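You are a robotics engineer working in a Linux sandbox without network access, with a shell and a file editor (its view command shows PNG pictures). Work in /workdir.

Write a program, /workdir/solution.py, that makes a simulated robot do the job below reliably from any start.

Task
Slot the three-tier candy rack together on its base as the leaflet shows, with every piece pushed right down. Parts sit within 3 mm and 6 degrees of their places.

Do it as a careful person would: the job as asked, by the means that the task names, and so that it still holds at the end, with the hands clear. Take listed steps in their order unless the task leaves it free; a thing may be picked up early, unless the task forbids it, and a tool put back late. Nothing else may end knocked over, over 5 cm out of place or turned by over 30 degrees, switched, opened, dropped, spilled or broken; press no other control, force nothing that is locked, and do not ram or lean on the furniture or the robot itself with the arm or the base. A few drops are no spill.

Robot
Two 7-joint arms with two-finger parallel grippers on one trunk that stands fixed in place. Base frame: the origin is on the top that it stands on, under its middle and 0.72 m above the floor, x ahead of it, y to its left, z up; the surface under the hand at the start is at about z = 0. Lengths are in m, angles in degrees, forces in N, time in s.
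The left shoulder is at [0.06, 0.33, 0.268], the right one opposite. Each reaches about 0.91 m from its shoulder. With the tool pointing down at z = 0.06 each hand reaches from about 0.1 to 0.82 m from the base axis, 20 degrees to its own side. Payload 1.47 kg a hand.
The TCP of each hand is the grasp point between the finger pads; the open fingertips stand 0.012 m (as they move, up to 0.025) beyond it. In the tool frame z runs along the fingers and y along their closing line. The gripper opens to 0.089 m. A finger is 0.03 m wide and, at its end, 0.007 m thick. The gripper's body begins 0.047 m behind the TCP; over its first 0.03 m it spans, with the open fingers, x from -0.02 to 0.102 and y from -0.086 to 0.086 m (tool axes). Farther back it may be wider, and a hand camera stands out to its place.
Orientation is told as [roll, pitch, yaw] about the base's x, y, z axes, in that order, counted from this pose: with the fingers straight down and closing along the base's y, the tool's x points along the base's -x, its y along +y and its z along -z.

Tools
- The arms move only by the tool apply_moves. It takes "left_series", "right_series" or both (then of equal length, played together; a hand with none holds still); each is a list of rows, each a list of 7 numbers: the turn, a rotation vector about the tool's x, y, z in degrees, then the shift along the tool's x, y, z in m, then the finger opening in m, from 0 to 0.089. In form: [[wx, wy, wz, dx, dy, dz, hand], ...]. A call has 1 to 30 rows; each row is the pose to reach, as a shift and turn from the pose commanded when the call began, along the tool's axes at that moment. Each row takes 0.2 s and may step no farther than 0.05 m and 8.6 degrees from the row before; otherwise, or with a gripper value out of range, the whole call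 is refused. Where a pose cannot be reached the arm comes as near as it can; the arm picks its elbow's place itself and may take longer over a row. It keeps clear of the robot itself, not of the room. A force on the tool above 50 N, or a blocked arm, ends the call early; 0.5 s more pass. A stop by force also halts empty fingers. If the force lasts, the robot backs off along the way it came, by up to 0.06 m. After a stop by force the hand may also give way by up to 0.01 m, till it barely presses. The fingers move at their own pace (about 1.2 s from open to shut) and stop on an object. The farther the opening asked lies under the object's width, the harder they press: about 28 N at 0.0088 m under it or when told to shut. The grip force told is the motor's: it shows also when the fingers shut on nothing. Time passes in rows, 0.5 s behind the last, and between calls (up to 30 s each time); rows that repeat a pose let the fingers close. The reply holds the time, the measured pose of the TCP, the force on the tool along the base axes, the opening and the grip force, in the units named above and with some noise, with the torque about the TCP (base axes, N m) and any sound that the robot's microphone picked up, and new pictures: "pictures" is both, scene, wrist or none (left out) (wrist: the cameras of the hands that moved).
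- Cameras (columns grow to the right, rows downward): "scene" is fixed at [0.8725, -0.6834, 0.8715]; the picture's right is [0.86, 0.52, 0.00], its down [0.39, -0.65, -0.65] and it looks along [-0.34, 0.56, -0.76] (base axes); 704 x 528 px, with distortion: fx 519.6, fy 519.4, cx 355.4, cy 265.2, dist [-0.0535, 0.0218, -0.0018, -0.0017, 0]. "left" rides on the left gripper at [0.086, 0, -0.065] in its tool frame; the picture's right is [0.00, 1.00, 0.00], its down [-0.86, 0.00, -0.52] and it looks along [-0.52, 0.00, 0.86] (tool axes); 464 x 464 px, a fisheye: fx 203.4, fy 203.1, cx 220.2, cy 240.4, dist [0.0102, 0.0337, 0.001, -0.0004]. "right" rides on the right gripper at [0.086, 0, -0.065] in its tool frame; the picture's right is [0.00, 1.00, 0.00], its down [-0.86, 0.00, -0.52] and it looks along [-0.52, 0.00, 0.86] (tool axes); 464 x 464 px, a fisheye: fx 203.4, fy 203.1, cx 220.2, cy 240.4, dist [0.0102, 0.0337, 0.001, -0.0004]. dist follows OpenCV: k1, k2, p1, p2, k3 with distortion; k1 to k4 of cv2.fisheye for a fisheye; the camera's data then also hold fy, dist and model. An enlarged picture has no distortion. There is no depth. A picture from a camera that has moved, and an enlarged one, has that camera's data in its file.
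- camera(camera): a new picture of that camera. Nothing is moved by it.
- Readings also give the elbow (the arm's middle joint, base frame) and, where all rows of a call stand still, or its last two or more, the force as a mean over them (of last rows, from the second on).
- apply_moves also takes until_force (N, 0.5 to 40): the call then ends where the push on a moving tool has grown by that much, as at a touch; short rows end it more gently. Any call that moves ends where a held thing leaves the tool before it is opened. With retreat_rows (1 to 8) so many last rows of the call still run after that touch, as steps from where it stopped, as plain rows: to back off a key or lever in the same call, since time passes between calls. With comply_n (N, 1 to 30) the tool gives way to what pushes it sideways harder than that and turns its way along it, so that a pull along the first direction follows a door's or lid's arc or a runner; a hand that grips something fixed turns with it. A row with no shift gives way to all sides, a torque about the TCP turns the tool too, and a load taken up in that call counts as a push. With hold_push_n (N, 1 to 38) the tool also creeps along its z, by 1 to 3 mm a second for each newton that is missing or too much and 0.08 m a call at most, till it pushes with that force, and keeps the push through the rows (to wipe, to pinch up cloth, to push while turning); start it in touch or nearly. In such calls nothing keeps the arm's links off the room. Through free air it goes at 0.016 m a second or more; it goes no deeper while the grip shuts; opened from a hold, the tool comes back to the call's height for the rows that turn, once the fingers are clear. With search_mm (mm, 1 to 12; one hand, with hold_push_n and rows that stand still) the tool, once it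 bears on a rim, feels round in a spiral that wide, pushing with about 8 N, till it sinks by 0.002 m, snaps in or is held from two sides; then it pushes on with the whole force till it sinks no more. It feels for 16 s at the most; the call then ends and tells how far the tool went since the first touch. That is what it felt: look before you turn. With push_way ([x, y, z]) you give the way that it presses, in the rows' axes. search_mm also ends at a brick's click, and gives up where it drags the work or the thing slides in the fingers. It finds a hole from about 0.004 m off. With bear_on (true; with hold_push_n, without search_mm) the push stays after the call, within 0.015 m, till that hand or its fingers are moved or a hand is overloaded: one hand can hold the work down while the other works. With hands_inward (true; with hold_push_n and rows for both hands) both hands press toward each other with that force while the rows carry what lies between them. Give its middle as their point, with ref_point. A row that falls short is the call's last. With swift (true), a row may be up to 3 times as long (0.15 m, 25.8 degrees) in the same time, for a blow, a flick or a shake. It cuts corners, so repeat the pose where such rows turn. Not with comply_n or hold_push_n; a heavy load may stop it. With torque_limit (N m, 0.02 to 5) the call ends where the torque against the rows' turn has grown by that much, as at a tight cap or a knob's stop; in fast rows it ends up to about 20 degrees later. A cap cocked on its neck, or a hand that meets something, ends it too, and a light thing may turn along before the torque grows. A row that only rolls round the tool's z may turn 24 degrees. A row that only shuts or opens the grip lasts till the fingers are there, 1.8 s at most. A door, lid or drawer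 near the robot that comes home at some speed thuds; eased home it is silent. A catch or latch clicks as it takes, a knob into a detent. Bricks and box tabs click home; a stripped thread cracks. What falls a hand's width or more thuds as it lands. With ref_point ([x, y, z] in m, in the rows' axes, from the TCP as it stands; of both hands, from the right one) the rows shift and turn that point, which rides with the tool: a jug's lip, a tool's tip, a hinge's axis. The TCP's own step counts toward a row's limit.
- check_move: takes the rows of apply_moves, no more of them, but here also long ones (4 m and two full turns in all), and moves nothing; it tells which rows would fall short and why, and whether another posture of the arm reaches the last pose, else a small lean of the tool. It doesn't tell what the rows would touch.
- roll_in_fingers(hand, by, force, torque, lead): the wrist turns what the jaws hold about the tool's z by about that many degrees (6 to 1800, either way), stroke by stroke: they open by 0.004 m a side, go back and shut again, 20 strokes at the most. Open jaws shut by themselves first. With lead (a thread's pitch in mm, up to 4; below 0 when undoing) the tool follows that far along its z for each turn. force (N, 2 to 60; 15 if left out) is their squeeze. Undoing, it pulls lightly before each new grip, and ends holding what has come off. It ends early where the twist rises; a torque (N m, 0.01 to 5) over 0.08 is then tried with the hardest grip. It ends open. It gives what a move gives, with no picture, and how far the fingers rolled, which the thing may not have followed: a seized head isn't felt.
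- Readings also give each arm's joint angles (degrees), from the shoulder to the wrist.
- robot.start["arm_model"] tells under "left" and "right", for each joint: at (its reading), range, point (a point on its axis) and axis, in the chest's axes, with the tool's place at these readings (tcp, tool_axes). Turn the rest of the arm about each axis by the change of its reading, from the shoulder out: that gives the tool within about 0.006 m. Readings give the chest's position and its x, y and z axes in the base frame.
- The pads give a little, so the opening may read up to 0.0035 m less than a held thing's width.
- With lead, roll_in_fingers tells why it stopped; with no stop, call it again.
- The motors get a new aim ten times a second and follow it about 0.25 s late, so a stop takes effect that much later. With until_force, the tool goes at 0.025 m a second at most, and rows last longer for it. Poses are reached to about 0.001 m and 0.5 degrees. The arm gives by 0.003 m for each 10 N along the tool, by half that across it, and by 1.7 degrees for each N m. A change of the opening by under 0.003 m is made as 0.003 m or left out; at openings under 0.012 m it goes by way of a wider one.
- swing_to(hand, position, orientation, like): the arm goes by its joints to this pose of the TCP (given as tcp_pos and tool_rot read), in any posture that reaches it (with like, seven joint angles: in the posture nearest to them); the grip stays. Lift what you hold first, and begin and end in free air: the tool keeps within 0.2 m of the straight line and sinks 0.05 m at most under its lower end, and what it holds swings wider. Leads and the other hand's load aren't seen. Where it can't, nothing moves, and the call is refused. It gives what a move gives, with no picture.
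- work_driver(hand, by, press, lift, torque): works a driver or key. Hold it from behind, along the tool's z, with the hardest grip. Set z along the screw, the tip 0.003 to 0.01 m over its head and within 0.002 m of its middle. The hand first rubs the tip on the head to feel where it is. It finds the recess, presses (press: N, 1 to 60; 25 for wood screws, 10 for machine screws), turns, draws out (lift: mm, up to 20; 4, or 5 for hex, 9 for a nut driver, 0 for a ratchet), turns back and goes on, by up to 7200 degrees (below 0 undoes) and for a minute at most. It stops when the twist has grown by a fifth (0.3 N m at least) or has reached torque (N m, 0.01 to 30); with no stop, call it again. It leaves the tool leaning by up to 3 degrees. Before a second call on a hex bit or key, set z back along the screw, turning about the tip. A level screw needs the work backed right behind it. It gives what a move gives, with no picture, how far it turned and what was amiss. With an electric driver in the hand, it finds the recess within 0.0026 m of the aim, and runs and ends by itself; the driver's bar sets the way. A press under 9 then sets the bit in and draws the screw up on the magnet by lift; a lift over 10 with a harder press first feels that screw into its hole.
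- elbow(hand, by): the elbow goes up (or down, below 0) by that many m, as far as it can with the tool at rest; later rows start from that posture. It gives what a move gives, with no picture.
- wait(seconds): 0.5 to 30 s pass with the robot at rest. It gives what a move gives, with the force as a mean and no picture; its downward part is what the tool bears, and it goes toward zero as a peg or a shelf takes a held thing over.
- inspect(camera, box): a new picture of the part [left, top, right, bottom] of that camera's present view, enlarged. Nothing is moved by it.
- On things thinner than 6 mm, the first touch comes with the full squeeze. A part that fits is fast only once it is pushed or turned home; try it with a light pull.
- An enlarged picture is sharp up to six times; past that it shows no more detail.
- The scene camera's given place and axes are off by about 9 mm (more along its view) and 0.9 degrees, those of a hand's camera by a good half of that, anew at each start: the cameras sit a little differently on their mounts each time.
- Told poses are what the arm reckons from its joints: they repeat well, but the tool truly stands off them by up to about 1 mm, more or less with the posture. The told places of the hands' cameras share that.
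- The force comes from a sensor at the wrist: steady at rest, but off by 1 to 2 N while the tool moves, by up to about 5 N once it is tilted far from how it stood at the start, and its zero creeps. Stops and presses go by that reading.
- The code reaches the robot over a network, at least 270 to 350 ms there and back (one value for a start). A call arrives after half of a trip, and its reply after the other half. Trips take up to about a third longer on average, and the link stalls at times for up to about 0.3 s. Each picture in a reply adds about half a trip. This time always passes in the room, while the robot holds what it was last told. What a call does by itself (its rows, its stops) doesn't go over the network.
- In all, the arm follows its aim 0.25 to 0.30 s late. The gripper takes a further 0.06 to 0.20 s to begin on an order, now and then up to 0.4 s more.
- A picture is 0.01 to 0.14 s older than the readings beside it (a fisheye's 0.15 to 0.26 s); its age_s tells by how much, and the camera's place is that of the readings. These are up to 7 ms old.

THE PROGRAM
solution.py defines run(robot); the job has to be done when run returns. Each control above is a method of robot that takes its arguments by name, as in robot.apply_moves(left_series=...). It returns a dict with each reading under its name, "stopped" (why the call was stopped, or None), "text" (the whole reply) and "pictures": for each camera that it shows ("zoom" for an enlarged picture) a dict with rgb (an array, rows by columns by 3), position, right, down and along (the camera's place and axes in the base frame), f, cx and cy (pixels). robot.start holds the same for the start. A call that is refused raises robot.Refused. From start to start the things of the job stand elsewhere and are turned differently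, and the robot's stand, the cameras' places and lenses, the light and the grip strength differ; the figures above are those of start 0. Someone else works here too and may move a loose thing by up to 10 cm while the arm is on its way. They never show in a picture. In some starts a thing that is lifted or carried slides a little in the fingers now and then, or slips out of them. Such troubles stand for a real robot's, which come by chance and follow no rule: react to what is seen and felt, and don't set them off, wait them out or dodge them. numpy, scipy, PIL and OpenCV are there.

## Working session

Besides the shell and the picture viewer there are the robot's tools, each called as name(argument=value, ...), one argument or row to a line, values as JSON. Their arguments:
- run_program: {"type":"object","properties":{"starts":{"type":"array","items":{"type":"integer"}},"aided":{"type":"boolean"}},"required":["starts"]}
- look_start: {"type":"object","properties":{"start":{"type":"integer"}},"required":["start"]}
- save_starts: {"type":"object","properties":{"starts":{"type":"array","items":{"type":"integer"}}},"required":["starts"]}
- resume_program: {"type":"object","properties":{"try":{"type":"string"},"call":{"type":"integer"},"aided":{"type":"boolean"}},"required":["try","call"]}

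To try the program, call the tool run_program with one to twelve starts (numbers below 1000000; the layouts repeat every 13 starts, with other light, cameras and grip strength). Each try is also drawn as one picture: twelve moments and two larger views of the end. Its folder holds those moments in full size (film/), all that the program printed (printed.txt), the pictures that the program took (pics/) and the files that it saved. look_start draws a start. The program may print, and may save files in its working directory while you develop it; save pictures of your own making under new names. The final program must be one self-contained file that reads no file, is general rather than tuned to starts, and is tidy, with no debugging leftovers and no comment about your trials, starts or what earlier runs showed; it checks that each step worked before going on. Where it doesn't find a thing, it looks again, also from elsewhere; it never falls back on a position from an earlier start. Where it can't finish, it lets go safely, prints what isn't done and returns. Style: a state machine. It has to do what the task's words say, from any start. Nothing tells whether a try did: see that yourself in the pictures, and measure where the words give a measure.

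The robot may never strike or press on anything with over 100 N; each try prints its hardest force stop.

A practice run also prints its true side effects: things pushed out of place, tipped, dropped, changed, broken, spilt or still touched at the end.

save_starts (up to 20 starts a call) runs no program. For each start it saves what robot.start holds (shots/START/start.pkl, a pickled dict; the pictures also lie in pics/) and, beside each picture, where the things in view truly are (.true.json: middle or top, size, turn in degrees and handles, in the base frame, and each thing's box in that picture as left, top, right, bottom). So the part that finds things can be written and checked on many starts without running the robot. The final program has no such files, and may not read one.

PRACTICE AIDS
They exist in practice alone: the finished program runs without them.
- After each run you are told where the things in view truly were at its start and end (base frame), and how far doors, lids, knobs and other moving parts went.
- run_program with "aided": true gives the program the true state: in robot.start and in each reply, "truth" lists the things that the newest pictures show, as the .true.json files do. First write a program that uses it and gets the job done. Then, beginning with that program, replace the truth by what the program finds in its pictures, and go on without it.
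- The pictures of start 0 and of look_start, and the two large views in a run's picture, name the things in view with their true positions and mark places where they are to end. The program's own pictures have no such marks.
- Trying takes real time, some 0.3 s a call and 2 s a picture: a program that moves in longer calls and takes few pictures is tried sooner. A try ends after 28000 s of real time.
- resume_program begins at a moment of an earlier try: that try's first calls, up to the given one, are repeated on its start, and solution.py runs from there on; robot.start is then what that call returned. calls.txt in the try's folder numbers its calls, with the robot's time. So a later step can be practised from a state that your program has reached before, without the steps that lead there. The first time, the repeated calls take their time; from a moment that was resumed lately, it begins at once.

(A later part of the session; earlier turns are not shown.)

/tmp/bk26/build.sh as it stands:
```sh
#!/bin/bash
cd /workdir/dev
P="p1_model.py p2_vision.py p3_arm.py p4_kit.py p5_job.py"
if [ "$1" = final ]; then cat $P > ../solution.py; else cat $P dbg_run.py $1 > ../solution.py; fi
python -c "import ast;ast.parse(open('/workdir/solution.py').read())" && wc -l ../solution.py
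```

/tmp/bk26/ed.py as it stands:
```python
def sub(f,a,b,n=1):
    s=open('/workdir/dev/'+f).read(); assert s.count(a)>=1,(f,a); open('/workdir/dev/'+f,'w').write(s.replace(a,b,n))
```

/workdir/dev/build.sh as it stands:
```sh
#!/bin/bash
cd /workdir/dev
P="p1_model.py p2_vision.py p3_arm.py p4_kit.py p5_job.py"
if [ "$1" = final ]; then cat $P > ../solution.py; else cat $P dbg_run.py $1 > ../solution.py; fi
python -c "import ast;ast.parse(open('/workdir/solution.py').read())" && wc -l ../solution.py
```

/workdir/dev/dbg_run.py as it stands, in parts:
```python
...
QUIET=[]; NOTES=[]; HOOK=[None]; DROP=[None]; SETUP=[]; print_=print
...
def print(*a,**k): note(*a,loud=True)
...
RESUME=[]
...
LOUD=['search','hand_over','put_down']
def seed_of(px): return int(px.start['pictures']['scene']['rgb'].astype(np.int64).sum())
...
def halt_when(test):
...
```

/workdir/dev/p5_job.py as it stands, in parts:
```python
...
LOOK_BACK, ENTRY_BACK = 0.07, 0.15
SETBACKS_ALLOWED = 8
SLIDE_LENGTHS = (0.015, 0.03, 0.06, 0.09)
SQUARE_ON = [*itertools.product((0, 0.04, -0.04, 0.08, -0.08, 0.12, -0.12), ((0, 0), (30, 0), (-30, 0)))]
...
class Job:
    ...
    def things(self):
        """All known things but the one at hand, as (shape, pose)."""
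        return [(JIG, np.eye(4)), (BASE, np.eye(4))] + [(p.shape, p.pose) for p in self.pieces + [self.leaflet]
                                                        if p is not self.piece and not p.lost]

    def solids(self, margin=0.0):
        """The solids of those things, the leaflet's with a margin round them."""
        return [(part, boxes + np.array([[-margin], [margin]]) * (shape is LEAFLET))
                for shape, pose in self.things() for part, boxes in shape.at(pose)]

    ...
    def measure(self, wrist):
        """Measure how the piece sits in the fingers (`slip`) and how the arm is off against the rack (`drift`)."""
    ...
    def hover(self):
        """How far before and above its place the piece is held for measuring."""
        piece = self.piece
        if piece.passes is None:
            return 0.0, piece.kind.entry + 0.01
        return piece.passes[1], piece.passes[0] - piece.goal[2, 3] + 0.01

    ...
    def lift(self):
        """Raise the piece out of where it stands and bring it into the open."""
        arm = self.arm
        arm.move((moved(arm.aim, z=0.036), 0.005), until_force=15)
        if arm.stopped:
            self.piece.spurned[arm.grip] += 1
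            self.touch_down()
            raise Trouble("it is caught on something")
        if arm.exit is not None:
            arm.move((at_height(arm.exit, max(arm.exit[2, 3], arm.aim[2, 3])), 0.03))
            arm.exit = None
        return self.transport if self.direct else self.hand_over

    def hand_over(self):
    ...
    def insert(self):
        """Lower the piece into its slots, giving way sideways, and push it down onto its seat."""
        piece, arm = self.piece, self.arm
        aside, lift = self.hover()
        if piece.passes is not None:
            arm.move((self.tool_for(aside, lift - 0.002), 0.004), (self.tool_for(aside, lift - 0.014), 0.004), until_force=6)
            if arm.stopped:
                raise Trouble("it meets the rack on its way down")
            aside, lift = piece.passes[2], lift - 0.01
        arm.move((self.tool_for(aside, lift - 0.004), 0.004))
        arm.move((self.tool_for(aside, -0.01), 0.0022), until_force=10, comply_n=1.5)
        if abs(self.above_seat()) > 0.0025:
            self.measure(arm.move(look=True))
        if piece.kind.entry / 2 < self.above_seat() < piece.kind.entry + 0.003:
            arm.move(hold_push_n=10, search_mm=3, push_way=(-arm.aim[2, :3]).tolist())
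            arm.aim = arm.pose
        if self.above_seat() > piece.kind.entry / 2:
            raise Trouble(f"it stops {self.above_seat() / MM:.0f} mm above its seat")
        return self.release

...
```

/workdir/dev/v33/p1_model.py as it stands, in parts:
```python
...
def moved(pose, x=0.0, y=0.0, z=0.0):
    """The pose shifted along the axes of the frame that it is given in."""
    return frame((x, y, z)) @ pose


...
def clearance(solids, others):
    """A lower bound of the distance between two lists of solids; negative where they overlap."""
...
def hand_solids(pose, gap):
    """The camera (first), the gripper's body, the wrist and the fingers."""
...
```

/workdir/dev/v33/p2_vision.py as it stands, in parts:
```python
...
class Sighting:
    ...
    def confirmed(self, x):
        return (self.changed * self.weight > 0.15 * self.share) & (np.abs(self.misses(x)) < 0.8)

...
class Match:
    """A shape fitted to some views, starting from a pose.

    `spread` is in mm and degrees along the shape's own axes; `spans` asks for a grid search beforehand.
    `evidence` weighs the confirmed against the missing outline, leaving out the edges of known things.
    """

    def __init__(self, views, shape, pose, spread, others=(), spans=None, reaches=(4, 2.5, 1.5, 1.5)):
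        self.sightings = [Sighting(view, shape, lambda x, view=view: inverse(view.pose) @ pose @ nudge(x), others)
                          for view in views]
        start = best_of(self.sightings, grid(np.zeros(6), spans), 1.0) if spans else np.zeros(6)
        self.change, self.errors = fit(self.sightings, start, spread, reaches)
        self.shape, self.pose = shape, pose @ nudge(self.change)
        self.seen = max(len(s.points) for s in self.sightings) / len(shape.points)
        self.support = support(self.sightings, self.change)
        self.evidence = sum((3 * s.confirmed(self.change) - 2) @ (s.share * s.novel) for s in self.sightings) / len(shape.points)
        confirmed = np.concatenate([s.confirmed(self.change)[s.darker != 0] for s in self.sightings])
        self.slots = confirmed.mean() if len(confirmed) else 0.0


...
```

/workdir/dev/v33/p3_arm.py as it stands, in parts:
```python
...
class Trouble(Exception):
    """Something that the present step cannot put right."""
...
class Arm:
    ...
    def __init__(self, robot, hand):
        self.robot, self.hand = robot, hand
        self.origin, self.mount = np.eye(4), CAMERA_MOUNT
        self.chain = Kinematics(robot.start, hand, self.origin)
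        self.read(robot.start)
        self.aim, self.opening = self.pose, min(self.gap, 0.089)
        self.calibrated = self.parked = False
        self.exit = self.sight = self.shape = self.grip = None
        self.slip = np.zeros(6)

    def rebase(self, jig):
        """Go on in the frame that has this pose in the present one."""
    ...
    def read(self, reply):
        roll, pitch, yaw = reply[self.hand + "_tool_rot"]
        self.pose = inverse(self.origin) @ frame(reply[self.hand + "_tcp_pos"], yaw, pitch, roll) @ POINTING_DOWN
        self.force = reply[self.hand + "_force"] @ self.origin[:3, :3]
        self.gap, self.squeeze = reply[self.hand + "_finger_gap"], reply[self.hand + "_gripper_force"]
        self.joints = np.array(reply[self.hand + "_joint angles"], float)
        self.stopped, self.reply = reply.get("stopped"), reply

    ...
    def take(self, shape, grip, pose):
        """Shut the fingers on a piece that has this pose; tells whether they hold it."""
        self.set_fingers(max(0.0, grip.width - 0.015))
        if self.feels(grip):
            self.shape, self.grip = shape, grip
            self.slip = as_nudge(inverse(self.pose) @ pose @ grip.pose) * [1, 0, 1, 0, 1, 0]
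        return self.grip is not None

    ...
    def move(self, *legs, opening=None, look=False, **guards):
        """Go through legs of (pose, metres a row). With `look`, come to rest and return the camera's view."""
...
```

```bash
cd /workdir/dev; python - <<'E'
exec(open('ed.py').read())
sub('p2_vision.py','''    `evidence` weighs the confirmed against the missing outline, leaving out the edges of known things.
''','''    `evidence` weighs the confirmed against the missing outline, leaving out the edges of known things;
    a side has many short edges that hardly show, so less is held against it.
''')
sub('p2_vision.py','''        self.evidence = sum((3 * s.confirmed(self.change) - 2) @ (s.share * s.novel) for s in self.sightings) / len(shape.points)
''','''        merits = [np.where(s.confirmed(self.change), 1, -1.3 if shape is SIDE else -2) @ (s.share * s.novel) for s in self.sightings]
        self.evidence = sum(merits) / len(shape.points)
''')
E
timeout 570 python t45.py '*side' 2>&1 | cut -c1-200
```

```text
ok   020_start27_43_leftside            true ev 0.53 | ev 1.12 sup 0.84 in 0.01 near 0.03 min 0.5 err 1.4 | false ev 0.00 sup 0.81 in 0.78 near 0.92 min 0.0 t 40
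ok   020_start32_58_rightside           true ev 0.02 | ev 1.10 sup 0.81 in 0.10 near 0.10 min 0.0 err 0.5 | false ev 0.01 sup 0.58 in 0.00 near 0.00 min 162.0 t 37
NONE 020_start47_421_leftside           true ev -1.18 | - | false ev 0.03 sup 0.61 in 0.00 near 0.00 min 93.0 t 38
ok   021_start33_43_leftside            true ev 0.75 | ev 1.05 sup 0.78 in 0.34 near 0.46 min 0.0 err 0.9 | false ev 0.00 sup 0.84 in 0.87 near 0.92 min 0.0 t 41
ok   022_start39_46_leftside            true ev 0.42 | ev 0.65 sup 0.73 in 0.24 near 0.28 min 0.0 err 0.9 | false ev 0.00 sup 0.88 in 0.83 near 0.92 min 0.0 t 45
ok   022_start39_78_rightside           true ev 0.23 | ev 0.63 sup 0.71 in 0.27 near 0.28 min 0.0 err 0.9 | false ev -0.06 sup 0.47 in 0.00 near 0.00 min 59.2 t 45
ok   022_start43_44_leftside            true ev 0.27 | ev 0.57 sup 0.71 in 0.14 near 0.31 min 0.0 err 0.8 | false ev 0.00 sup 0.86 in 0.58 near 0.92 min 0.0 t 43
ok   022_start44_62_rightside           true ev 0.09 | ev 0.75 sup 0.76 in 0.10 near 0.15 min 0.0 err 1.2 | false ev -0.09 sup 0.42 in 0.00 near 0.00 min 175.1 t 42
ok   022_start45_62_rightside           true ev 0.74 | ev 0.92 sup 0.82 in 0.01 near 0.08 min 0.0 err 1.1 | false ev -0.04 sup 0.36 in 0.00 near 0.00 min 33.8 t 32
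ok   022_start46_63_rightside           true ev 0.57 | ev 0.70 sup 0.78 in 0.27 near 0.28 min 0.0 err 1.2 | false ev -0.06 sup 0.44 in 0.00 near 0.00 min 76.1 t 32
ok   022_start50_44_leftside            true ev 0.58 | ev 0.80 sup 0.78 in 0.10 near 0.10 min 0.0 err 0.5 | false ev 0.02 sup 0.59 in 0.00 near 0.00 min 46.7 t 31
ok   022_start50_90_rightside           true ev 0.41 | ev 0.77 sup 0.73 in 0.27 near 0.28 min 0.0 err 0.9 | false ev -0.07 sup 0.41 in 0.00 near 0.00 min 32.6 t 44
ok   022_start51_43_leftside            true ev 0.63 | ev 0.84 sup 0.77 in 0.27 near 0.28 min 0.0 err 1.0 | false ev 0.00 sup 0.88 in 0.60 near 0.99 min 0.0 t 44
ok   023_start43_46_leftside            true ev 0.35 | ev 0.65 sup 0.72 in 0.16 near 0.28 min 0.0 err 1.3 | false ev 0.00 sup 0.90 in 0.61 near 1.00 min 0.0 t 43
ok   023_start44_62_rightside           true ev 0.16 | ev 0.82 sup 0.78 in 0.10 near 0.10 min 0.0 err 0.9 | false ev -0.04 sup 0.30 in 0.00 near 0.00 min 41.3 t 38
ok   023_start49_44_leftside            true ev 0.31 | ev 0.61 sup 0.72 in 0.11 near 0.24 min 0.0 err 0.6 | false ev 0.00 sup 0.83 in 0.69 near 0.95 min 0.0 t 40
ok   023_start49_69_leftside            true ev 0.40 | ev 0.74 sup 0.73 in 0.08 near 0.17 min 0.0 err 1.0 | false ev 0.00 sup 0.81 in 0.29 near 0.87 min 0.0 t 38
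ok   023_start53_46_leftside            true ev 0.49 | ev 0.80 sup 0.77 in 0.27 near 0.28 min 0.0 err 2.2 | false ev 0.00 sup 0.89 in 0.92 near 0.97 min 0.0 t 38
```

```bash
cd /workdir/dev; python - <<'E'
exec(open('ed.py').read())
sub('p5_job.py','''        """Lower the piece into its slots, giving way sideways, and push it down onto its seat."""
        piece, arm = self.piece, self.arm
        aside, lift = self.hover()
''','''        """Lower the piece into its slots, giving way sideways, and push it down onto its seat.

        If it has slid so far up the fingers that they bear on the rack first, it is let down the last stretch by opening them.
        """
        piece, arm = self.piece, self.arm
        aside, lift = self.hover()
        arm.attempts += 1
''')
sub('p5_job.py','''            self.measure(arm.move(look=True))
        if piece.kind.entry / 2''','''            self.measure(arm.move(look=True))
        if clearance(hand_solids(moved(self.drift @ arm.pose, z=-0.003), arm.gap), self.solids()) < 0:
            return self.release
        if piece.kind.entry / 2''')
sub('p5_job.py','''        """Raise the piece out of where it stands and bring it into the open."""''','''        """Raise the piece out of where it stands; it gets a new grip if this one won't do or has failed too often."""''')
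sub('p5_job.py','''        return self.transport if self.direct else self.hand_over
''','''        return self.transport if self.direct and arm.attempts < ATTEMPTS_WITH_ONE_GRIP else self.hand_over
''')
sub('p5_job.py','''SETBACKS_ALLOWED = 8
''','''SETBACKS_ALLOWED, ATTEMPTS_WITH_ONE_GRIP = 8, 3
''')
sub('p3_arm.py','''        self.slip = np.zeros(6)

    def rebase''','''        self.slip, self.attempts = np.zeros(6), 0

    def rebase''')
sub('p3_arm.py','''            self.shape, self.grip = shape, grip
''','''            self.shape, self.grip, self.attempts = shape, grip, 0
''')
E
cat > x8.py <<'E'
RESUME[:]=['034_start158',238]
LOUD[:]=['search','hand_over','put_down','poke','release','insert']
def setup(job,px):
    p=job.pieces[8]
    halt_when(lambda job: p.done)
SETUP.append(setup)
E
./build.sh x8.py; sed -n 231,240p /workdir/runs/034_start158/calls.txt
```

```text
2274 ../solution.py
231 540.6 s inspect
232 545.5 s apply_moves
233 546.6 s apply_moves
234 549.3 s apply_moves
235 550.4 s apply_moves
236 550.9 s inspect
237 551.5 s inspect
238 556.4 s wait
239 559.9 s swing_to
240 562.4 s apply_moves
```

resume_program(
  try="034_start158",
  call=237,
  aided=true,
)

```text
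start 158: the program ran to its end; ended at 654 s after 49 calls; force stops 0; side effects: none; picture: runs/036_start158/film.png
truly, at the start (base frame, m): stepped rack side middle [0.214, -0.15, 0.083], turned 45.0 degrees; stepped rack side middle [0.177, -0.113, 0.083], turned 45.0 degrees; slotted rack shelf middle [0.779, 0.134, 0.029], turned 45.0 degrees; slotted rack shelf middle [0.658, 0.254, 0.029], turned 45.0 degrees; slotted rack shelf middle [0.718, 0.194, 0.029], turned 45.0 degrees; rack lip middle [0.361, -0.297, 0.052], turned 45.0 degrees; rack lip middle [0.324, -0.26, 0.052], turned 45.0 degrees; rack lip middle [0.287, -0.223, 0.052], turned 45.0 degrees; rack header middle [0.25, -0.187, 0.07], turned 45.0 degrees; lane divider middle [0.536, 0.246, 0.033], turned 135.0 degrees; lane divider middle [0.569, 0.279, 0.033], turned 135.0 degrees; lane divider middle [0.601, 0.311, 0.033], turned 135.0 degrees; lane divider middle [0.634, 0.344, 0.033], turned 135.0 degrees; lane divider middle [0.666, 0.376, 0.033], turned 135.0 degrees; candy rack leaflet middle [0.495, 0.484, 0.133], turned 46.0 degrees; candy rack base middle [0.481, 0.007, 0.022], turned 45.0 degrees
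truly, at the end (base frame, m): stepped rack side middle [0.41, -0.063, 0.084], turned 135.0 degrees; stepped rack side middle [0.552, 0.078, 0.084], turned 135.0 degrees; slotted rack shelf middle [0.481, 0.008, 0.109], turned 45.0 degrees; slotted rack shelf middle [0.524, -0.036, 0.084], turned 45.0 degrees; slotted rack shelf middle [0.437, 0.051, 0.134], turned 45.0 degrees; rack lip middle [0.547, -0.058, 0.067], turned 45.0 degrees; rack lip middle [0.503, -0.014, 0.092], turned 45.0 degrees; rack lip middle [0.459, 0.029, 0.117], turned 45.0 degrees; rack header middle [0.415, 0.073, 0.16], turned 45.0 degrees; lane divider middle [0.536, 0.246, 0.033], turned 135.0 degrees; lane divider middle [0.569, 0.279, 0.033], turned 135.0 degrees; lane divider middle [0.601, 0.311, 0.033], turned 135.0 degrees; lane divider middle [0.634, 0.344, 0.033], turned 135.0 degrees; lane divider middle [0.666, 0.376, 0.033], turned 135.0 degrees; candy rack base middle [0.481, 0.007, 0.022], turned 45.0 degrees; rack jig board middle [0.481, 0.007, 0.023], turned 45.0 degrees
14 insert lip 3 589.1 at [-0.3  0.4 12.   0.   0.1  0.2] F [-0.4 -0.1  1.5] true-est [-0.9  1.1  0.1] tilt 0 cpu 2.7
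20 release lip 3 596.5  true-est [-0.5  0.1  0.1] tilt 0 cpu 1.4
43 insert header 648.5 at [ 1.8 -0.5  0.4 -0.1 -0.1  0. ] F [-1.   0.4  1.4] true-est [-1.2 -0.2 -0.8] tilt 0 cpu 0.0
46 release header 652.1  true-est [-0.8  0.1 -0.4] tilt 0 cpu 1.4
halt
```

```bash
cat > /workdir/solution.py <<'E'
import numpy as np
def show(r):
    c,s=np.cos(np.pi/4),np.sin(np.pi/4); R=np.array([[c,-s,0],[s,c,0],[0,0,1]])
    f=lambda p:(R@(np.array(p)-[0.4812,0.0066,0.029])*1000).round(1)
    lips=[t for t in r.get('truth',[]) if t['name']=='rack lip' and t['centre'][2]>0.11]
    print(r['clock'],f(r['right_tcp_pos']),r['right_force'],r['right_gripper_force'],[(f(t['centre']),t['tilt']) for t in lips],(r.get('stopped') or '')[:30])
def run(robot):
    show(robot.start)
    robot.camera(camera='scene')
    for k in range(3):
        show(robot.wait(seconds=0.5))
    for k in range(3):
        show(robot.apply_moves(right_series=[[0,0,0,0,0,0.0022,0]],pictures='none'))
E
```

```text
(no output)
```

resume_program(
  try="034_start158",
  call=233,
  aided=true,
)

```text
start 158: the program ran to its end; ended at 555 s after 7 calls; force stops 0; side effects: candy lip3 is still touched; picture: runs/037_start158/film.png
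truly, at the start (base frame, m): stepped rack side middle [0.214, -0.15, 0.083], turned 45.0 degrees; stepped rack side middle [0.177, -0.113, 0.083], turned 45.0 degrees; slotted rack shelf middle [0.779, 0.134, 0.029], turned 45.0 degrees; slotted rack shelf middle [0.658, 0.254, 0.029], turned 45.0 degrees; slotted rack shelf middle [0.718, 0.194, 0.029], turned 45.0 degrees; rack lip middle [0.361, -0.297, 0.052], turned 45.0 degrees; rack lip middle [0.324, -0.26, 0.052], turned 45.0 degrees; rack lip middle [0.287, -0.223, 0.052], turned 45.0 degrees; rack header middle [0.25, -0.187, 0.07], turned 45.0 degrees; lane divider middle [0.536, 0.246, 0.033], turned 135.0 degrees; lane divider middle [0.569, 0.279, 0.033], turned 135.0 degrees; lane divider middle [0.601, 0.311, 0.033], turned 135.0 degrees; lane divider middle [0.634, 0.344, 0.033], turned 135.0 degrees; lane divider middle [0.666, 0.376, 0.033], turned 135.0 degrees; candy rack leaflet middle [0.495, 0.484, 0.133], turned 46.0 degrees; candy rack base middle [0.481, 0.007, 0.022], turned 45.0 degrees
truly, at the end (base frame, m): stepped rack side middle [0.41, -0.063, 0.084], turned 135.0 degrees; stepped rack side middle [0.551, 0.078, 0.084], turned 135.0 degrees; slotted rack shelf middle [0.481, 0.008, 0.109], turned 45.0 degrees; slotted rack shelf middle [0.524, -0.036, 0.084], turned 45.0 degrees; slotted rack shelf middle [0.437, 0.051, 0.134], turned 45.0 degrees; rack lip middle [0.547, -0.058, 0.067], turned 45.0 degrees; rack lip middle [0.503, -0.014, 0.092], turned 45.0 degrees; rack lip middle [0.458, 0.029, 0.179], turned 45.0 degrees; rack header middle [0.25, -0.187, 0.07], turned 45.0 degrees; lane divider middle [0.536, 0.246, 0.033], turned 135.0 degrees; lane divider middle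 [0.569, 0.279, 0.033], turned 135.0 degrees; lane divider middle [0.601, 0.311, 0.033], turned 135.0 degrees; lane divider middle [0.634, 0.344, 0.033], turned 135.0 degrees; lane divider middle [0.666, 0.376, 0.033], turned 135.0 degrees; candy rack base middle [0.481, 0.007, 0.022], turned 45.0 degrees; rack jig board middle [0.481, 0.007, 0.023], turned 45.0 degrees
546.6 [-32.9  -1.5 191.8] [-0.2, 0.8, 0.3] 24.2 [(array([-3.30e+01,  1.00e-01,  1.42e+02]), 0)] 
548.4 [-32.9  -1.5 191.7] [-0.1, 0.9, 0.3] 24.7 [(array([-32.2,  -0.6, 157. ]), 1)] 
549.8 [-32.9  -1.5 191.7] [-0.2, 1.0, 0.2] 24.3 [(array([-32.2,  -0.6, 157. ]), 1)] 
551.1 [-32.9  -1.5 191.6] [-0.1, 1.0, 0.2] 24.5 [(array([-32.2,  -0.6, 157. ]), 1)] 
552.2 [-32.9  -1.3 189.8] [0.0, 0.9, 0.1] 24.1 [(array([-32.2,  -0.6, 155. ]), 1)] 
553.3 [-32.7  -1.5 188. ] [-0.5, 0.7, 0.5] 23.7 [(array([-32.2,  -0.6, 153. ]), 1)] 
554.3 [-32.9  -1.6 185. ] [-0.5, 0.5, 0.3] 24.1 [(array([-32.2,  -0.6, 150. ]), 1)]
```

resume_program(
  try="034_start158",
  call=232,
  aided=true,
)

```text
start 158: the program ran to its end; ended at 553 s after 7 calls; force stops 0; side effects: candy lip3 is still touched; picture: runs/038_start158/film.png
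truly, at the start (base frame, m): stepped rack side middle [0.214, -0.15, 0.083], turned 45.0 degrees; stepped rack side middle [0.177, -0.113, 0.083], turned 45.0 degrees; slotted rack shelf middle [0.779, 0.134, 0.029], turned 45.0 degrees; slotted rack shelf middle [0.658, 0.254, 0.029], turned 45.0 degrees; slotted rack shelf middle [0.718, 0.194, 0.029], turned 45.0 degrees; rack lip middle [0.361, -0.297, 0.052], turned 45.0 degrees; rack lip middle [0.324, -0.26, 0.052], turned 45.0 degrees; rack lip middle [0.287, -0.223, 0.052], turned 45.0 degrees; rack header middle [0.25, -0.187, 0.07], turned 45.0 degrees; lane divider middle [0.536, 0.246, 0.033], turned 135.0 degrees; lane divider middle [0.569, 0.279, 0.033], turned 135.0 degrees; lane divider middle [0.601, 0.311, 0.033], turned 135.0 degrees; lane divider middle [0.634, 0.344, 0.033], turned 135.0 degrees; lane divider middle [0.666, 0.376, 0.033], turned 135.0 degrees; candy rack leaflet middle [0.495, 0.484, 0.133], turned 46.0 degrees; candy rack base middle [0.481, 0.007, 0.022], turned 45.0 degrees
truly, at the end (base frame, m): stepped rack side middle [0.41, -0.063, 0.084], turned 135.0 degrees; stepped rack side middle [0.551, 0.078, 0.084], turned 135.0 degrees; slotted rack shelf middle [0.481, 0.008, 0.109], turned 45.0 degrees; slotted rack shelf middle [0.524, -0.036, 0.084], turned 45.0 degrees; slotted rack shelf middle [0.437, 0.051, 0.134], turned 45.0 degrees; rack lip middle [0.547, -0.058, 0.067], turned 45.0 degrees; rack lip middle [0.503, -0.014, 0.092], turned 45.0 degrees; rack lip middle [0.46, 0.028, 0.165], turned 45.0 degrees; rack header middle [0.25, -0.187, 0.07], turned 45.0 degrees; lane divider middle [0.536, 0.246, 0.033], turned 135.0 degrees; lane divider middle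 [0.569, 0.279, 0.033], turned 135.0 degrees; lane divider middle [0.601, 0.311, 0.033], turned 135.0 degrees; lane divider middle [0.634, 0.344, 0.033], turned 135.0 degrees; lane divider middle [0.666, 0.376, 0.033], turned 135.0 degrees; candy rack base middle [0.481, 0.007, 0.022], turned 45.0 degrees; rack jig board middle [0.481, 0.007, 0.023], turned 45.0 degrees
545.5 [-30.5  -1.5 191.7] [-0.3, 0.6, 0.4] 24.2 [(array([-3.01e+01,  1.00e-01,  1.42e+02]), 0)] 
547.3 [-30.6  -1.5 191.9] [-0.3, 0.5, 0.4] 24.8 [(array([-3.01e+01,  1.00e-01,  1.42e+02]), 0)] 
548.7 [-30.6  -1.5 191.9] [-0.2, 0.7, 0.4] 24.4 [(array([-3.01e+01,  1.00e-01,  1.42e+02]), 0)] 
550.0 [-30.6  -1.5 191.9] [-0.2, 0.7, 0.5] 24.6 [(array([-3.01e+01,  1.00e-01,  1.42e+02]), 0)] 
551.1 [-30.6  -1.3 189.5] [-0.2, 0.8, 0.5] 24.2 [(array([-3.01e+01,  1.00e-01,  1.40e+02]), 0)] 
552.2 [-30.5  -1.4 187.1] [-0.4, 1.0, 0.3] 23.8 [(array([-3.01e+01,  1.00e-01,  1.37e+02]), 0)] 
553.3 [-30.6  -1.6 185.9] [-0.6, 1.0, 0.1] 24.2 [(array([-3.01e+01,  1.00e-01,  1.36e+02]), 0)]
```

```bash
cd /workdir/dev; cat > x9.py <<'E'
LOUD[:]=['search','hand_over','put_down','poke']
QUIET.append(1)
def force(job,px):
    rng=np.random.default_rng(seed_of(px)); left={}
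    for group in ((0,1),(2,3,4),(5,6,7),(8,),(9,10,11,12,13)): left[job.pieces[int(rng.choice(group))].name]=3
    f=job.insert
    def g():
        if left.get(job.piece.name):
            left[job.piece.name]-=1; job.arm.attempts+=1; raise Trouble('x')
        return f()
    job.insert=g
SETUP.append(force)
E
./build.sh x9.py
```

```text
2280 ../solution.py
```

run_program(
  starts=[166,167,168,169],
  aided=true,
)

```text
start 166: the program ran to its end; ended at 349 s after 135 calls; force stops 0; side effects: none; picture: runs/039_start166/film.png
truly, at the start (base frame, m): stepped rack side middle [0.457, -0.355, 0.083], turned 90.0 degrees; stepped rack side middle [0.405, -0.355, 0.083], turned 90.0 degrees; slotted rack shelf middle [0.656, 0.245, 0.029], turned 90.0 degrees; slotted rack shelf middle [0.486, 0.245, 0.029], turned 90.0 degrees; slotted rack shelf middle [0.571, 0.245, 0.029], turned 90.0 degrees; rack lip middle [0.665, -0.355, 0.052], turned 90.0 degrees; rack lip middle [0.613, -0.355, 0.052], turned 90.0 degrees; rack lip middle [0.561, -0.355, 0.052], turned 90.0 degrees; rack header middle [0.509, -0.355, 0.07], turned 90.0 degrees; lane divider middle [0.405, 0.153, 0.033], turned 180.0 degrees; lane divider middle [0.405, 0.199, 0.033], turned 180.0 degrees; lane divider middle [0.405, 0.245, 0.033], turned 180.0 degrees; lane divider middle [0.405, 0.291, 0.033], turned 180.0 degrees; lane divider middle [0.405, 0.337, 0.033], turned 180.0 degrees; candy rack leaflet middle [0.244, 0.241, 0.133], turned 91.0 degrees; candy rack base middle [0.535, -0.055, 0.022], turned 90.0 degrees
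truly, at the end (base frame, m): stepped rack side middle [0.457, -0.355, 0.083], turned 90.0 degrees; stepped rack side middle [0.515, 0.029, 0.098], turned -180.0 degrees; slotted rack shelf middle [0.656, 0.245, 0.029], turned 90.0 degrees; slotted rack shelf middle [0.486, 0.245, 0.029], turned 90.0 degrees; slotted rack shelf middle [0.571, 0.245, 0.029], turned 90.0 degrees; rack lip middle [0.665, -0.355, 0.052], turned 90.0 degrees; rack lip middle [0.613, -0.355, 0.052], turned 90.0 degrees; rack lip middle [0.561, -0.355, 0.052], turned 90.0 degrees; rack header middle [0.509, -0.355, 0.07], turned 90.0 degrees; lane divider middle [0.405, 0.153, 0.033], turned 180.0 degrees; lane divider middle [0.405, 0.199, 0.033], turned 180.0 degrees; lane divider middle [0.405, 0.245, 0.033], turned 180.0 degrees; lane divider middle [0.405, 0.291, 0.033], turned 180.0 degrees; lane divider middle [0.405, 0.337, 0.033], turned 180.0 degrees; painted trim middle [0.37, 0.76, 0.189], turned -90.0 degrees; routing template middle [0.22, 0.76, 0.189], turned -90.0 degrees
   TEXT 39 lift left side stopped in row 4 (right hand): the held thing left the tool; the commanded pose is now the measured one
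left side: it slipped out of the fingers
41 search left side 156.6 r [-130.5 -300.6   -0.7] [ -0.  -0. -90.] loose true-est [ 0.4  0.5 -0.3] tilt 0 cpu 53.2
left side: x
left side: x
left side: x
108 hand_over left side 289.6 r [-130.8 -299.8   -0.9] [ -0.  -0. -90.] loose true-est [52.6 -0.3 -0.1] tilt 0 grip 9 w9 direct cpu 0.1
108 put_down left side 292.3 r [-130.8 -299.8   -0.9] [ -0.  -0. -90.] loose true-est [52.6 -0.3 -0.1] tilt 0 grip 9 w9 direct cpu 0.8
left side: a pose is out of the right arm's reach
111 hand_over left side 296.3 r [-130.8 -299.8   -0.9] [ -0.  -0. -90.] loose true-est [52.6 -0.3 -0.1] tilt 0 grip 9 w9 direct cpu 0.0
111 put_down left side 296.3 r [-130.8 -299.8   -0.9] [ -0.  -0. -90.] loose true-est [52.6 -0.3 -0.1] tilt 0 grip 9 w9 direct cpu 0.7
left side: a pose is out of the right arm's reach
113 hand_over left side 299.8 r [-130.8 -299.8   -0.9] [ -0.  -0. -90.] loose true-est [52.6 -0.3 -0.1] tilt 0 grip 9 w9 direct cpu 0.0
113 put_down left side 299.8 r [-130.8 -299.8   -0.9] [ -0.  -0. -90.] loose true-est [52.6 -0.3 -0.1] tilt 0 grip 9 w9 direct cpu 0.6
left side: a pose is out of the right arm's reach
115 hand_over left side 303.5 r [-130.8 -299.8   -0.9] [ -0.  -0. -90.] loose true-est [52.6 -0.3 -0.1] tilt 0 grip 9 w9 direct cpu 0.0
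115 put_down left side 303.5 r [-130.8 -299.8   -0.9] [ -0.  -0. -90.] loose true-est [52.6 -0.3 -0.1] tilt 0 grip 9 w9 direct cpu 0.7
left side: a pose is out of the right arm's reach
117 hand_over left side 307.3 r [-130.8 -299.8   -0.9] [ -0.  -0. -90.] loose true-est [52.6 -0.3 -0.1] tilt 0 grip 9 w9 direct cpu 0.0
117 put_down left side 307.3 r [-130.8 -299.8   -0.9] [ -0.  -0. -90.] loose true-est [52.6 -0.3 -0.1] tilt 0 grip 9 w9 direct cpu 0.6
left side: a pose is out of the right arm's reach
Not done: left side, right side, shelf 1, shelf 2, shelf 3, lip 1, lip 2, lip 3, header, divider 1, divider 2, divider 3, divider 4, divider 5

start 167: the program ran to its end; ended at 351 s after 136 calls; force stops 0; side effects: none; picture: runs/039_start167/film.png
truly, at the start (base frame, m): stepped rack side middle [0.214, -0.15, 0.083], turned 45.0 degrees; stepped rack side middle [0.177, -0.113, 0.083], turned 45.0 degrees; slotted rack shelf middle [0.779, 0.134, 0.029], turned 45.0 degrees; slotted rack shelf middle [0.658, 0.254, 0.029], turned 45.0 degrees; slotted rack shelf middle [0.718, 0.194, 0.029], turned 45.0 degrees; rack lip middle [0.361, -0.297, 0.052], turned 45.0 degrees; rack lip middle [0.324, -0.26, 0.052], turned 45.0 degrees; rack lip middle [0.287, -0.223, 0.052], turned 45.0 degrees; rack header middle [0.25, -0.187, 0.07], turned 45.0 degrees; lane divider middle [0.536, 0.246, 0.033], turned 135.0 degrees; lane divider middle [0.569, 0.279, 0.033], turned 135.0 degrees; lane divider middle [0.601, 0.311, 0.033], turned 135.0 degrees; lane divider middle [0.634, 0.344, 0.033], turned 135.0 degrees; lane divider middle [0.666, 0.376, 0.033], turned 135.0 degrees; candy rack base middle [0.481, 0.007, 0.022], turned 45.0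 degrees; rack jig board middle [0.481, 0.007, 0.023], turned 45.0 degrees
truly, at the end (base frame, m): stepped rack side middle [0.459, -0.015, 0.034], turned 134.0 degrees; stepped rack side middle [0.552, 0.078, 0.084], turned 135.0 degrees; slotted rack shelf middle [0.779, 0.134, 0.029], turned 45.0 degrees; slotted rack shelf middle [0.658, 0.254, 0.029], turned 45.0 degrees; slotted rack shelf middle [0.718, 0.194, 0.029], turned 45.0 degrees; rack lip middle [0.361, -0.297, 0.052], turned 45.0 degrees; rack lip middle [0.324, -0.26, 0.052], turned 45.0 degrees; rack lip middle [0.287, -0.223, 0.052], turned 45.0 degrees; rack header middle [0.25, -0.187, 0.07], turned 45.0 degrees; lane divider middle [0.536, 0.246, 0.033], turned 135.0 degrees; lane divider middle [0.569, 0.279, 0.033], turned 135.0 degrees; lane divider middle [0.601, 0.311, 0.033], turned 135.0 degrees; lane divider middle [0.634, 0.344, 0.033], turned 135.0 degrees; lane divider middle [0.666, 0.376, 0.033], turned 135.0 degrees; candy rack leaflet middle [0.482, 0.501, 0.133], turned 35.0 degrees
right side: x
right side: x
right side: x
105 hand_over right side 269.5 r [ -78.3 -300.1   -1. ] [  0.   0. -90.]  true-est [ 77.9 199.8  61. ] tilt 0 grip 8 w9 direct cpu 0.1
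105 put_down right side 272.0 r [ -78.3 -300.1   -1. ] [  0.   0. -90.]  true-est [ 77.2 199.1 271. ] tilt 0 grip 8 w9 direct cpu 0.6
right side: a pose is out of the right arm's reach
108 hand_over right side 276.4 r [ -78.3 -300.1   -1. ] [  0.   0. -90.]  true-est [ 77.2 199.1 307. ] tilt 0 grip 8 w9 direct cpu 0.0
108 put_down right side 276.4 r [ -78.3 -300.1   -1. ] [  0.   0. -90.]  true-est [ 77.2 199.1 307. ] tilt 0 grip 8 w9 direct cpu 0.7
right side: a pose is out of the right arm's reach
110 hand_over right side 281.4 r [ -78.3 -300.1   -1. ] [  0.   0. -90.]  true-est [ 78.6 199.1 342. ] tilt 0 grip 8 w9 direct cpu 0.0
110 put_down right side 281.4 r [ -78.3 -300.1   -1. ] [  0.   0. -90.]  true-est [ 78.6 199.1 342. ] tilt 0 grip 8 w9 direct cpu 0.6
right side: a pose is out of the right arm's reach
112 hand_over right side 286.4 r [ -78.3 -300.1   -1. ] [  0.   0. -90.]  true-est [ 77.9 400.7   1. ] tilt 0 grip 8 w9 direct cpu 0.0
112 put_down right side 286.4 r [ -78.3 -300.1   -1. ] [  0.   0. -90.]  true-est [ 77.9 400.7   1. ] tilt 0 grip 8 w9 direct cpu 0.5
right side: a pose is out of the right arm's reach
114 hand_over right side 291.2 r [ -78.3 -300.1   -1. ] [  0.   0. -90.]  true-est [ 77.9 400.7   1. ] tilt 0 grip 8 w9 direct cpu 0.0
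114 put_down right side 291.2 r [ -78.3 -300.1   -1. ] [  0.   0. -90.]  true-est [ 77.9 400.7   1. ] tilt 0 grip 8 w9 direct cpu 0.7
right side: a pose is out of the right arm's reach
116 hand_over right side 296.8 r [ -78.3 -300.1   -1. ] [  0.   0. -90.]  true-est [ 77.9 400.7   1. ] tilt 0 grip 8 w9 direct cpu 0.0
116 put_down right side 296.8 r [ -78.3 -300.1   -1. ] [  0.   0. -90.]  true-est [ 77.9 400.7   1. ] tilt 0 grip 8 w9 direct cpu 0.7
right side: a pose is out of the right arm's reach
Not done: right side, shelf 1, shelf 2, shelf 3, lip 1, lip 2, lip 3, header, divider 1, divider 2, divider 3, divider 4, divider 5

start 168: the program ran to its end; ended at 321 s after 133 calls; force stops 0; side effects: none; picture: runs/039_start168/film.png
truly, at the start (base frame, m): stepped rack side middle [0.457, -0.355, 0.083], turned 90.0 degrees; stepped rack side middle [0.405, -0.355, 0.083], turned 90.0 degrees; slotted rack shelf middle [0.656, 0.245, 0.029], turned 90.0 degrees; slotted rack shelf middle [0.486, 0.245, 0.029], turned 90.0 degrees; slotted rack shelf middle [0.571, 0.245, 0.029], turned 90.0 degrees; rack lip middle [0.665, -0.355, 0.052], turned 90.0 degrees; rack lip middle [0.613, -0.355, 0.052], turned 90.0 degrees; rack lip middle [0.561, -0.355, 0.052], turned 90.0 degrees; rack header middle [0.509, -0.355, 0.07], turned 90.0 degrees; lane divider middle [0.405, 0.153, 0.033], turned 180.0 degrees; lane divider middle [0.405, 0.199, 0.033], turned 180.0 degrees; lane divider middle [0.405, 0.245, 0.033], turned 180.0 degrees; lane divider middle [0.405, 0.291, 0.033], turned 180.0 degrees; lane divider middle [0.405, 0.337, 0.033], turned 180.0 degrees; candy rack leaflet middle [0.241, 0.255, 0.133], turned 90.0 degrees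; candy rack base middle [0.535, -0.055, 0.022], turned 90.0 degrees
truly, at the end (base frame, m): stepped rack side middle [0.534, -0.155, 0.084], turned 180.0 degrees; stepped rack side middle [0.535, 0.045, 0.084], turned 180.0 degrees; slotted rack shelf middle [0.656, 0.245, 0.029], turned 90.0 degrees; slotted rack shelf middle [0.486, 0.245, 0.029], turned 90.0 degrees; slotted rack shelf middle [0.571, 0.245, 0.029], turned 90.0 degrees; rack lip middle [0.665, -0.355, 0.052], turned 90.0 degrees; rack lip middle [0.613, -0.355, 0.052], turned 90.0 degrees; rack lip middle [0.561, -0.355, 0.052], turned 90.0 degrees; rack header middle [0.509, -0.355, 0.07], turned 90.0 degrees; lane divider middle [0.405, 0.153, 0.033], turned 180.0 degrees; lane divider middle [0.405, 0.199, 0.033], turned 180.0 degrees; lane divider middle [0.405, 0.245, 0.033], turned 180.0 degrees; lane divider middle [0.405, 0.291, 0.033], turned 180.0 degrees; lane divider middle [0.405, 0.337, 0.033], turned 180.0 degrees; painted trim middle [0.37, 0.76, 0.189], turned -90.0 degrees; routing template middle [0.22, 0.76, 0.189], turned -90.0 degrees
right side: x
right side: x
right side: x
104 hand_over right side 251.2 r [ -79.  -299.3   -0.7] [  0.   0. -90.]  true-est [ 79.  199.3  60.7] tilt 0 grip 9 w9 direct cpu 0.1
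104 put_down right side 254.4 r [ -79.  -299.3   -0.7] [  0.   0. -90.]  true-est [ 78.  199.3 270.7] tilt 1 grip 9 w9 direct cpu 0.6
right side: a pose is out of the right arm's reach
107 hand_over right side 258.8 r [ -79.  -299.3   -0.7] [  0.   0. -90.]  true-est [ 78.  199.3 306.7] tilt 1 grip 9 w9 direct cpu 0.0
107 put_down right side 258.8 r [ -79.  -299.3   -0.7] [  0.   0. -90.]  true-est [ 78.  199.3 306.7] tilt 1 grip 9 w9 direct cpu 0.7
right side: a pose is out of the right arm's reach
109 hand_over right side 264.4 r [ -79.  -299.3   -0.7] [  0.   0. -90.]  true-est [ 78.  199.3 342.7] tilt 1 grip 9 w9 direct cpu 0.0
109 put_down right side 264.4 r [ -79.  -299.3   -0.7] [  0.   0. -90.]  true-est [ 78.  199.3 342.7] tilt 1 grip 9 w9 direct cpu 0.6
right side: a pose is out of the right arm's reach
111 hand_over right side 269.3 r [ -79.  -299.3   -0.7] [  0.   0. -90.]  true-est [ 79.  399.3   0.7] tilt 0 grip 9 w9 direct cpu 0.0
111 put_down right side 269.3 r [ -79.  -299.3   -0.7] [  0.   0. -90.]  true-est [ 79.  399.3   0.7] tilt 0 grip 9 w9 direct cpu 0.6
right side: a pose is out of the right arm's reach
113 hand_over right side 273.3 r [ -79.  -299.3   -0.7] [  0.   0. -90.]  true-est [ 79.  399.3   0.7] tilt 0 grip 9 w9 direct cpu 0.0
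113 put_down right side 273.3 r [ -79.  -299.3   -0.7] [  0.   0. -90.]  true-est [ 79.  399.3   0.7] tilt 0 grip 9 w9 direct cpu 0.7
right side: a pose is out of the right arm's reach
115 hand_over right side 276.8 r [ -79.  -299.3   -0.7] [  0.   0. -90.]  true-est [ 79.  399.3   0.7] tilt 0 grip 9 w9 direct cpu 0.0
115 put_down right side 276.8 r [ -79.  -299.3   -0.7] [  0.   0. -90.]  true-est [ 79.  399.3   0.7] tilt 0 grip 9 w9 direct cpu 0.6
right side: a pose is out of the right arm's reach
Not done: right side, shelf 1, shelf 2, shelf 3, lip 1, lip 2, lip 3, header, divider 1, divider 2, divider 3, divider 4, divider 5

start 169: the program ran to its end; ended at 320 s after 134 calls; force stops 0; side effects: none; picture: runs/039_start169/film.png
truly, at the start (base frame, m): stepped rack side middle [0.457, -0.355, 0.083], turned 90.0 degrees; stepped rack side middle [0.405, -0.355, 0.083], turned 90.0 degrees; slotted rack shelf middle [0.656, 0.245, 0.029], turned 90.0 degrees; slotted rack shelf middle [0.486, 0.245, 0.029], turned 90.0 degrees; slotted rack shelf middle [0.571, 0.245, 0.029], turned 90.0 degrees; rack lip middle [0.665, -0.355, 0.052], turned 90.0 degrees; rack lip middle [0.613, -0.355, 0.052], turned 90.0 degrees; rack lip middle [0.561, -0.355, 0.052], turned 90.0 degrees; rack header middle [0.509, -0.355, 0.07], turned 90.0 degrees; lane divider middle [0.405, 0.153, 0.033], turned 180.0 degrees; lane divider middle [0.405, 0.199, 0.033], turned 180.0 degrees; lane divider middle [0.405, 0.245, 0.033], turned 180.0 degrees; lane divider middle [0.405, 0.291, 0.033], turned 180.0 degrees; lane divider middle [0.405, 0.337, 0.033], turned 180.0 degrees; candy rack leaflet middle [0.249, 0.238, 0.133], turned 90.0 degrees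; candy rack base middle [0.535, -0.055, 0.022], turned 90.0 degrees
truly, at the end (base frame, m): stepped rack side middle [0.535, -0.155, 0.084], turned 180.0 degrees; stepped rack side middle [0.535, 0.045, 0.084], turned 180.0 degrees; slotted rack shelf middle [0.656, 0.245, 0.029], turned 90.0 degrees; slotted rack shelf middle [0.486, 0.245, 0.029], turned 90.0 degrees; slotted rack shelf middle [0.571, 0.245, 0.029], turned 90.0 degrees; rack lip middle [0.665, -0.355, 0.052], turned 90.0 degrees; rack lip middle [0.613, -0.355, 0.052], turned 90.0 degrees; rack lip middle [0.561, -0.355, 0.052], turned 90.0 degrees; rack header middle [0.509, -0.355, 0.07], turned 90.0 degrees; lane divider middle [0.405, 0.153, 0.033], turned 180.0 degrees; lane divider middle [0.405, 0.199, 0.033], turned 180.0 degrees; lane divider middle [0.405, 0.245, 0.033], turned 180.0 degrees; lane divider middle [0.405, 0.291, 0.033], turned 180.0 degrees; lane divider middle [0.405, 0.337, 0.033], turned 180.0 degrees; painted trim middle [0.37, 0.76, 0.189], turned -90.0 degrees; routing template middle [0.22, 0.76, 0.189], turned -90.0 degrees
right side: x
right side: x
right side: x
105 hand_over right side 252.3 r [ -77.8 -299.9   -0.7] [  0.   0. -90.]  true-est [ 77.8 199.9  60.7] tilt 0 grip 9 w9 direct cpu 0.1
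105 put_down right side 255.7 r [ -77.8 -299.9   -0.7] [  0.   0. -90.]  true-est [ 77.8 199.9 319.7] tilt 0 grip 9 w9 direct cpu 0.6
right side: a pose is out of the right arm's reach
108 hand_over right side 260.7 r [ -77.8 -299.9   -0.7] [  0.   0. -90.]  true-est [ 77.8 399.9   0.7] tilt 0 grip 9 w9 direct cpu 0.0
108 put_down right side 260.7 r [ -77.8 -299.9   -0.7] [  0.   0. -90.]  true-est [ 77.8 399.9   0.7] tilt 0 grip 9 w9 direct cpu 0.6
right side: a pose is out of the right arm's reach
110 hand_over right side 265.6 r [ -77.8 -299.9   -0.7] [  0.   0. -90.]  true-est [ 77.8 399.9   0.7] tilt 0 grip 9 w9 direct cpu 0.0
110 put_down right side 265.6 r [ -77.8 -299.9   -0.7] [  0.   0. -90.]  true-est [ 77.8 399.9   0.7] tilt 0 grip 9 w9 direct cpu 0.7
right side: a pose is out of the right arm's reach
112 hand_over right side 269.1 r [ -77.8 -299.9   -0.7] [  0.   0. -90.]  true-est [ 77.8 399.9   0.7] tilt 0 grip 9 w9 direct cpu 0.0
112 put_down right side 269.1 r [ -77.8 -299.9   -0.7] [  0.   0. -90.]  true-est [ 77.8 399.9   0.7] tilt 0 grip 9 w9 direct cpu 0.6
right side: a pose is out of the right arm's reach
114 hand_over right side 272.5 r [ -77.8 -299.9   -0.7] [  0.   0. -90.]  true-est [ 77.8 399.9   0.7] tilt 0 grip 9 w9 direct cpu 0.0
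114 put_down right side 272.5 r [ -77.8 -299.9   -0.7] [  0.   0. -90.]  true-est [ 77.8 399.9   0.7] tilt 0 grip 9 w9 direct cpu 0.7
right side: a pose is out of the right arm's reach
116 hand_over right side 276.2 r [ -77.8 -299.9   -0.7] [  0.   0. -90.]  true-est [ 77.8 399.9   0.7] tilt 0 grip 9 w9 direct cpu 0.0
116 put_down right side 276.2 r [ -77.8 -299.9   -0.7] [  0.   0. -90.]  true-est [ 77.8 399.9   0.7] tilt 0 grip 9 w9 direct cpu 0.7
right side: a pose is out of the right arm's reach
Not done: right side, shelf 1, shelf 2, shelf 3, lip 1, lip 2, lip 3, header, divider 1, divider 2, divider 3, divider 4, divider 5
```

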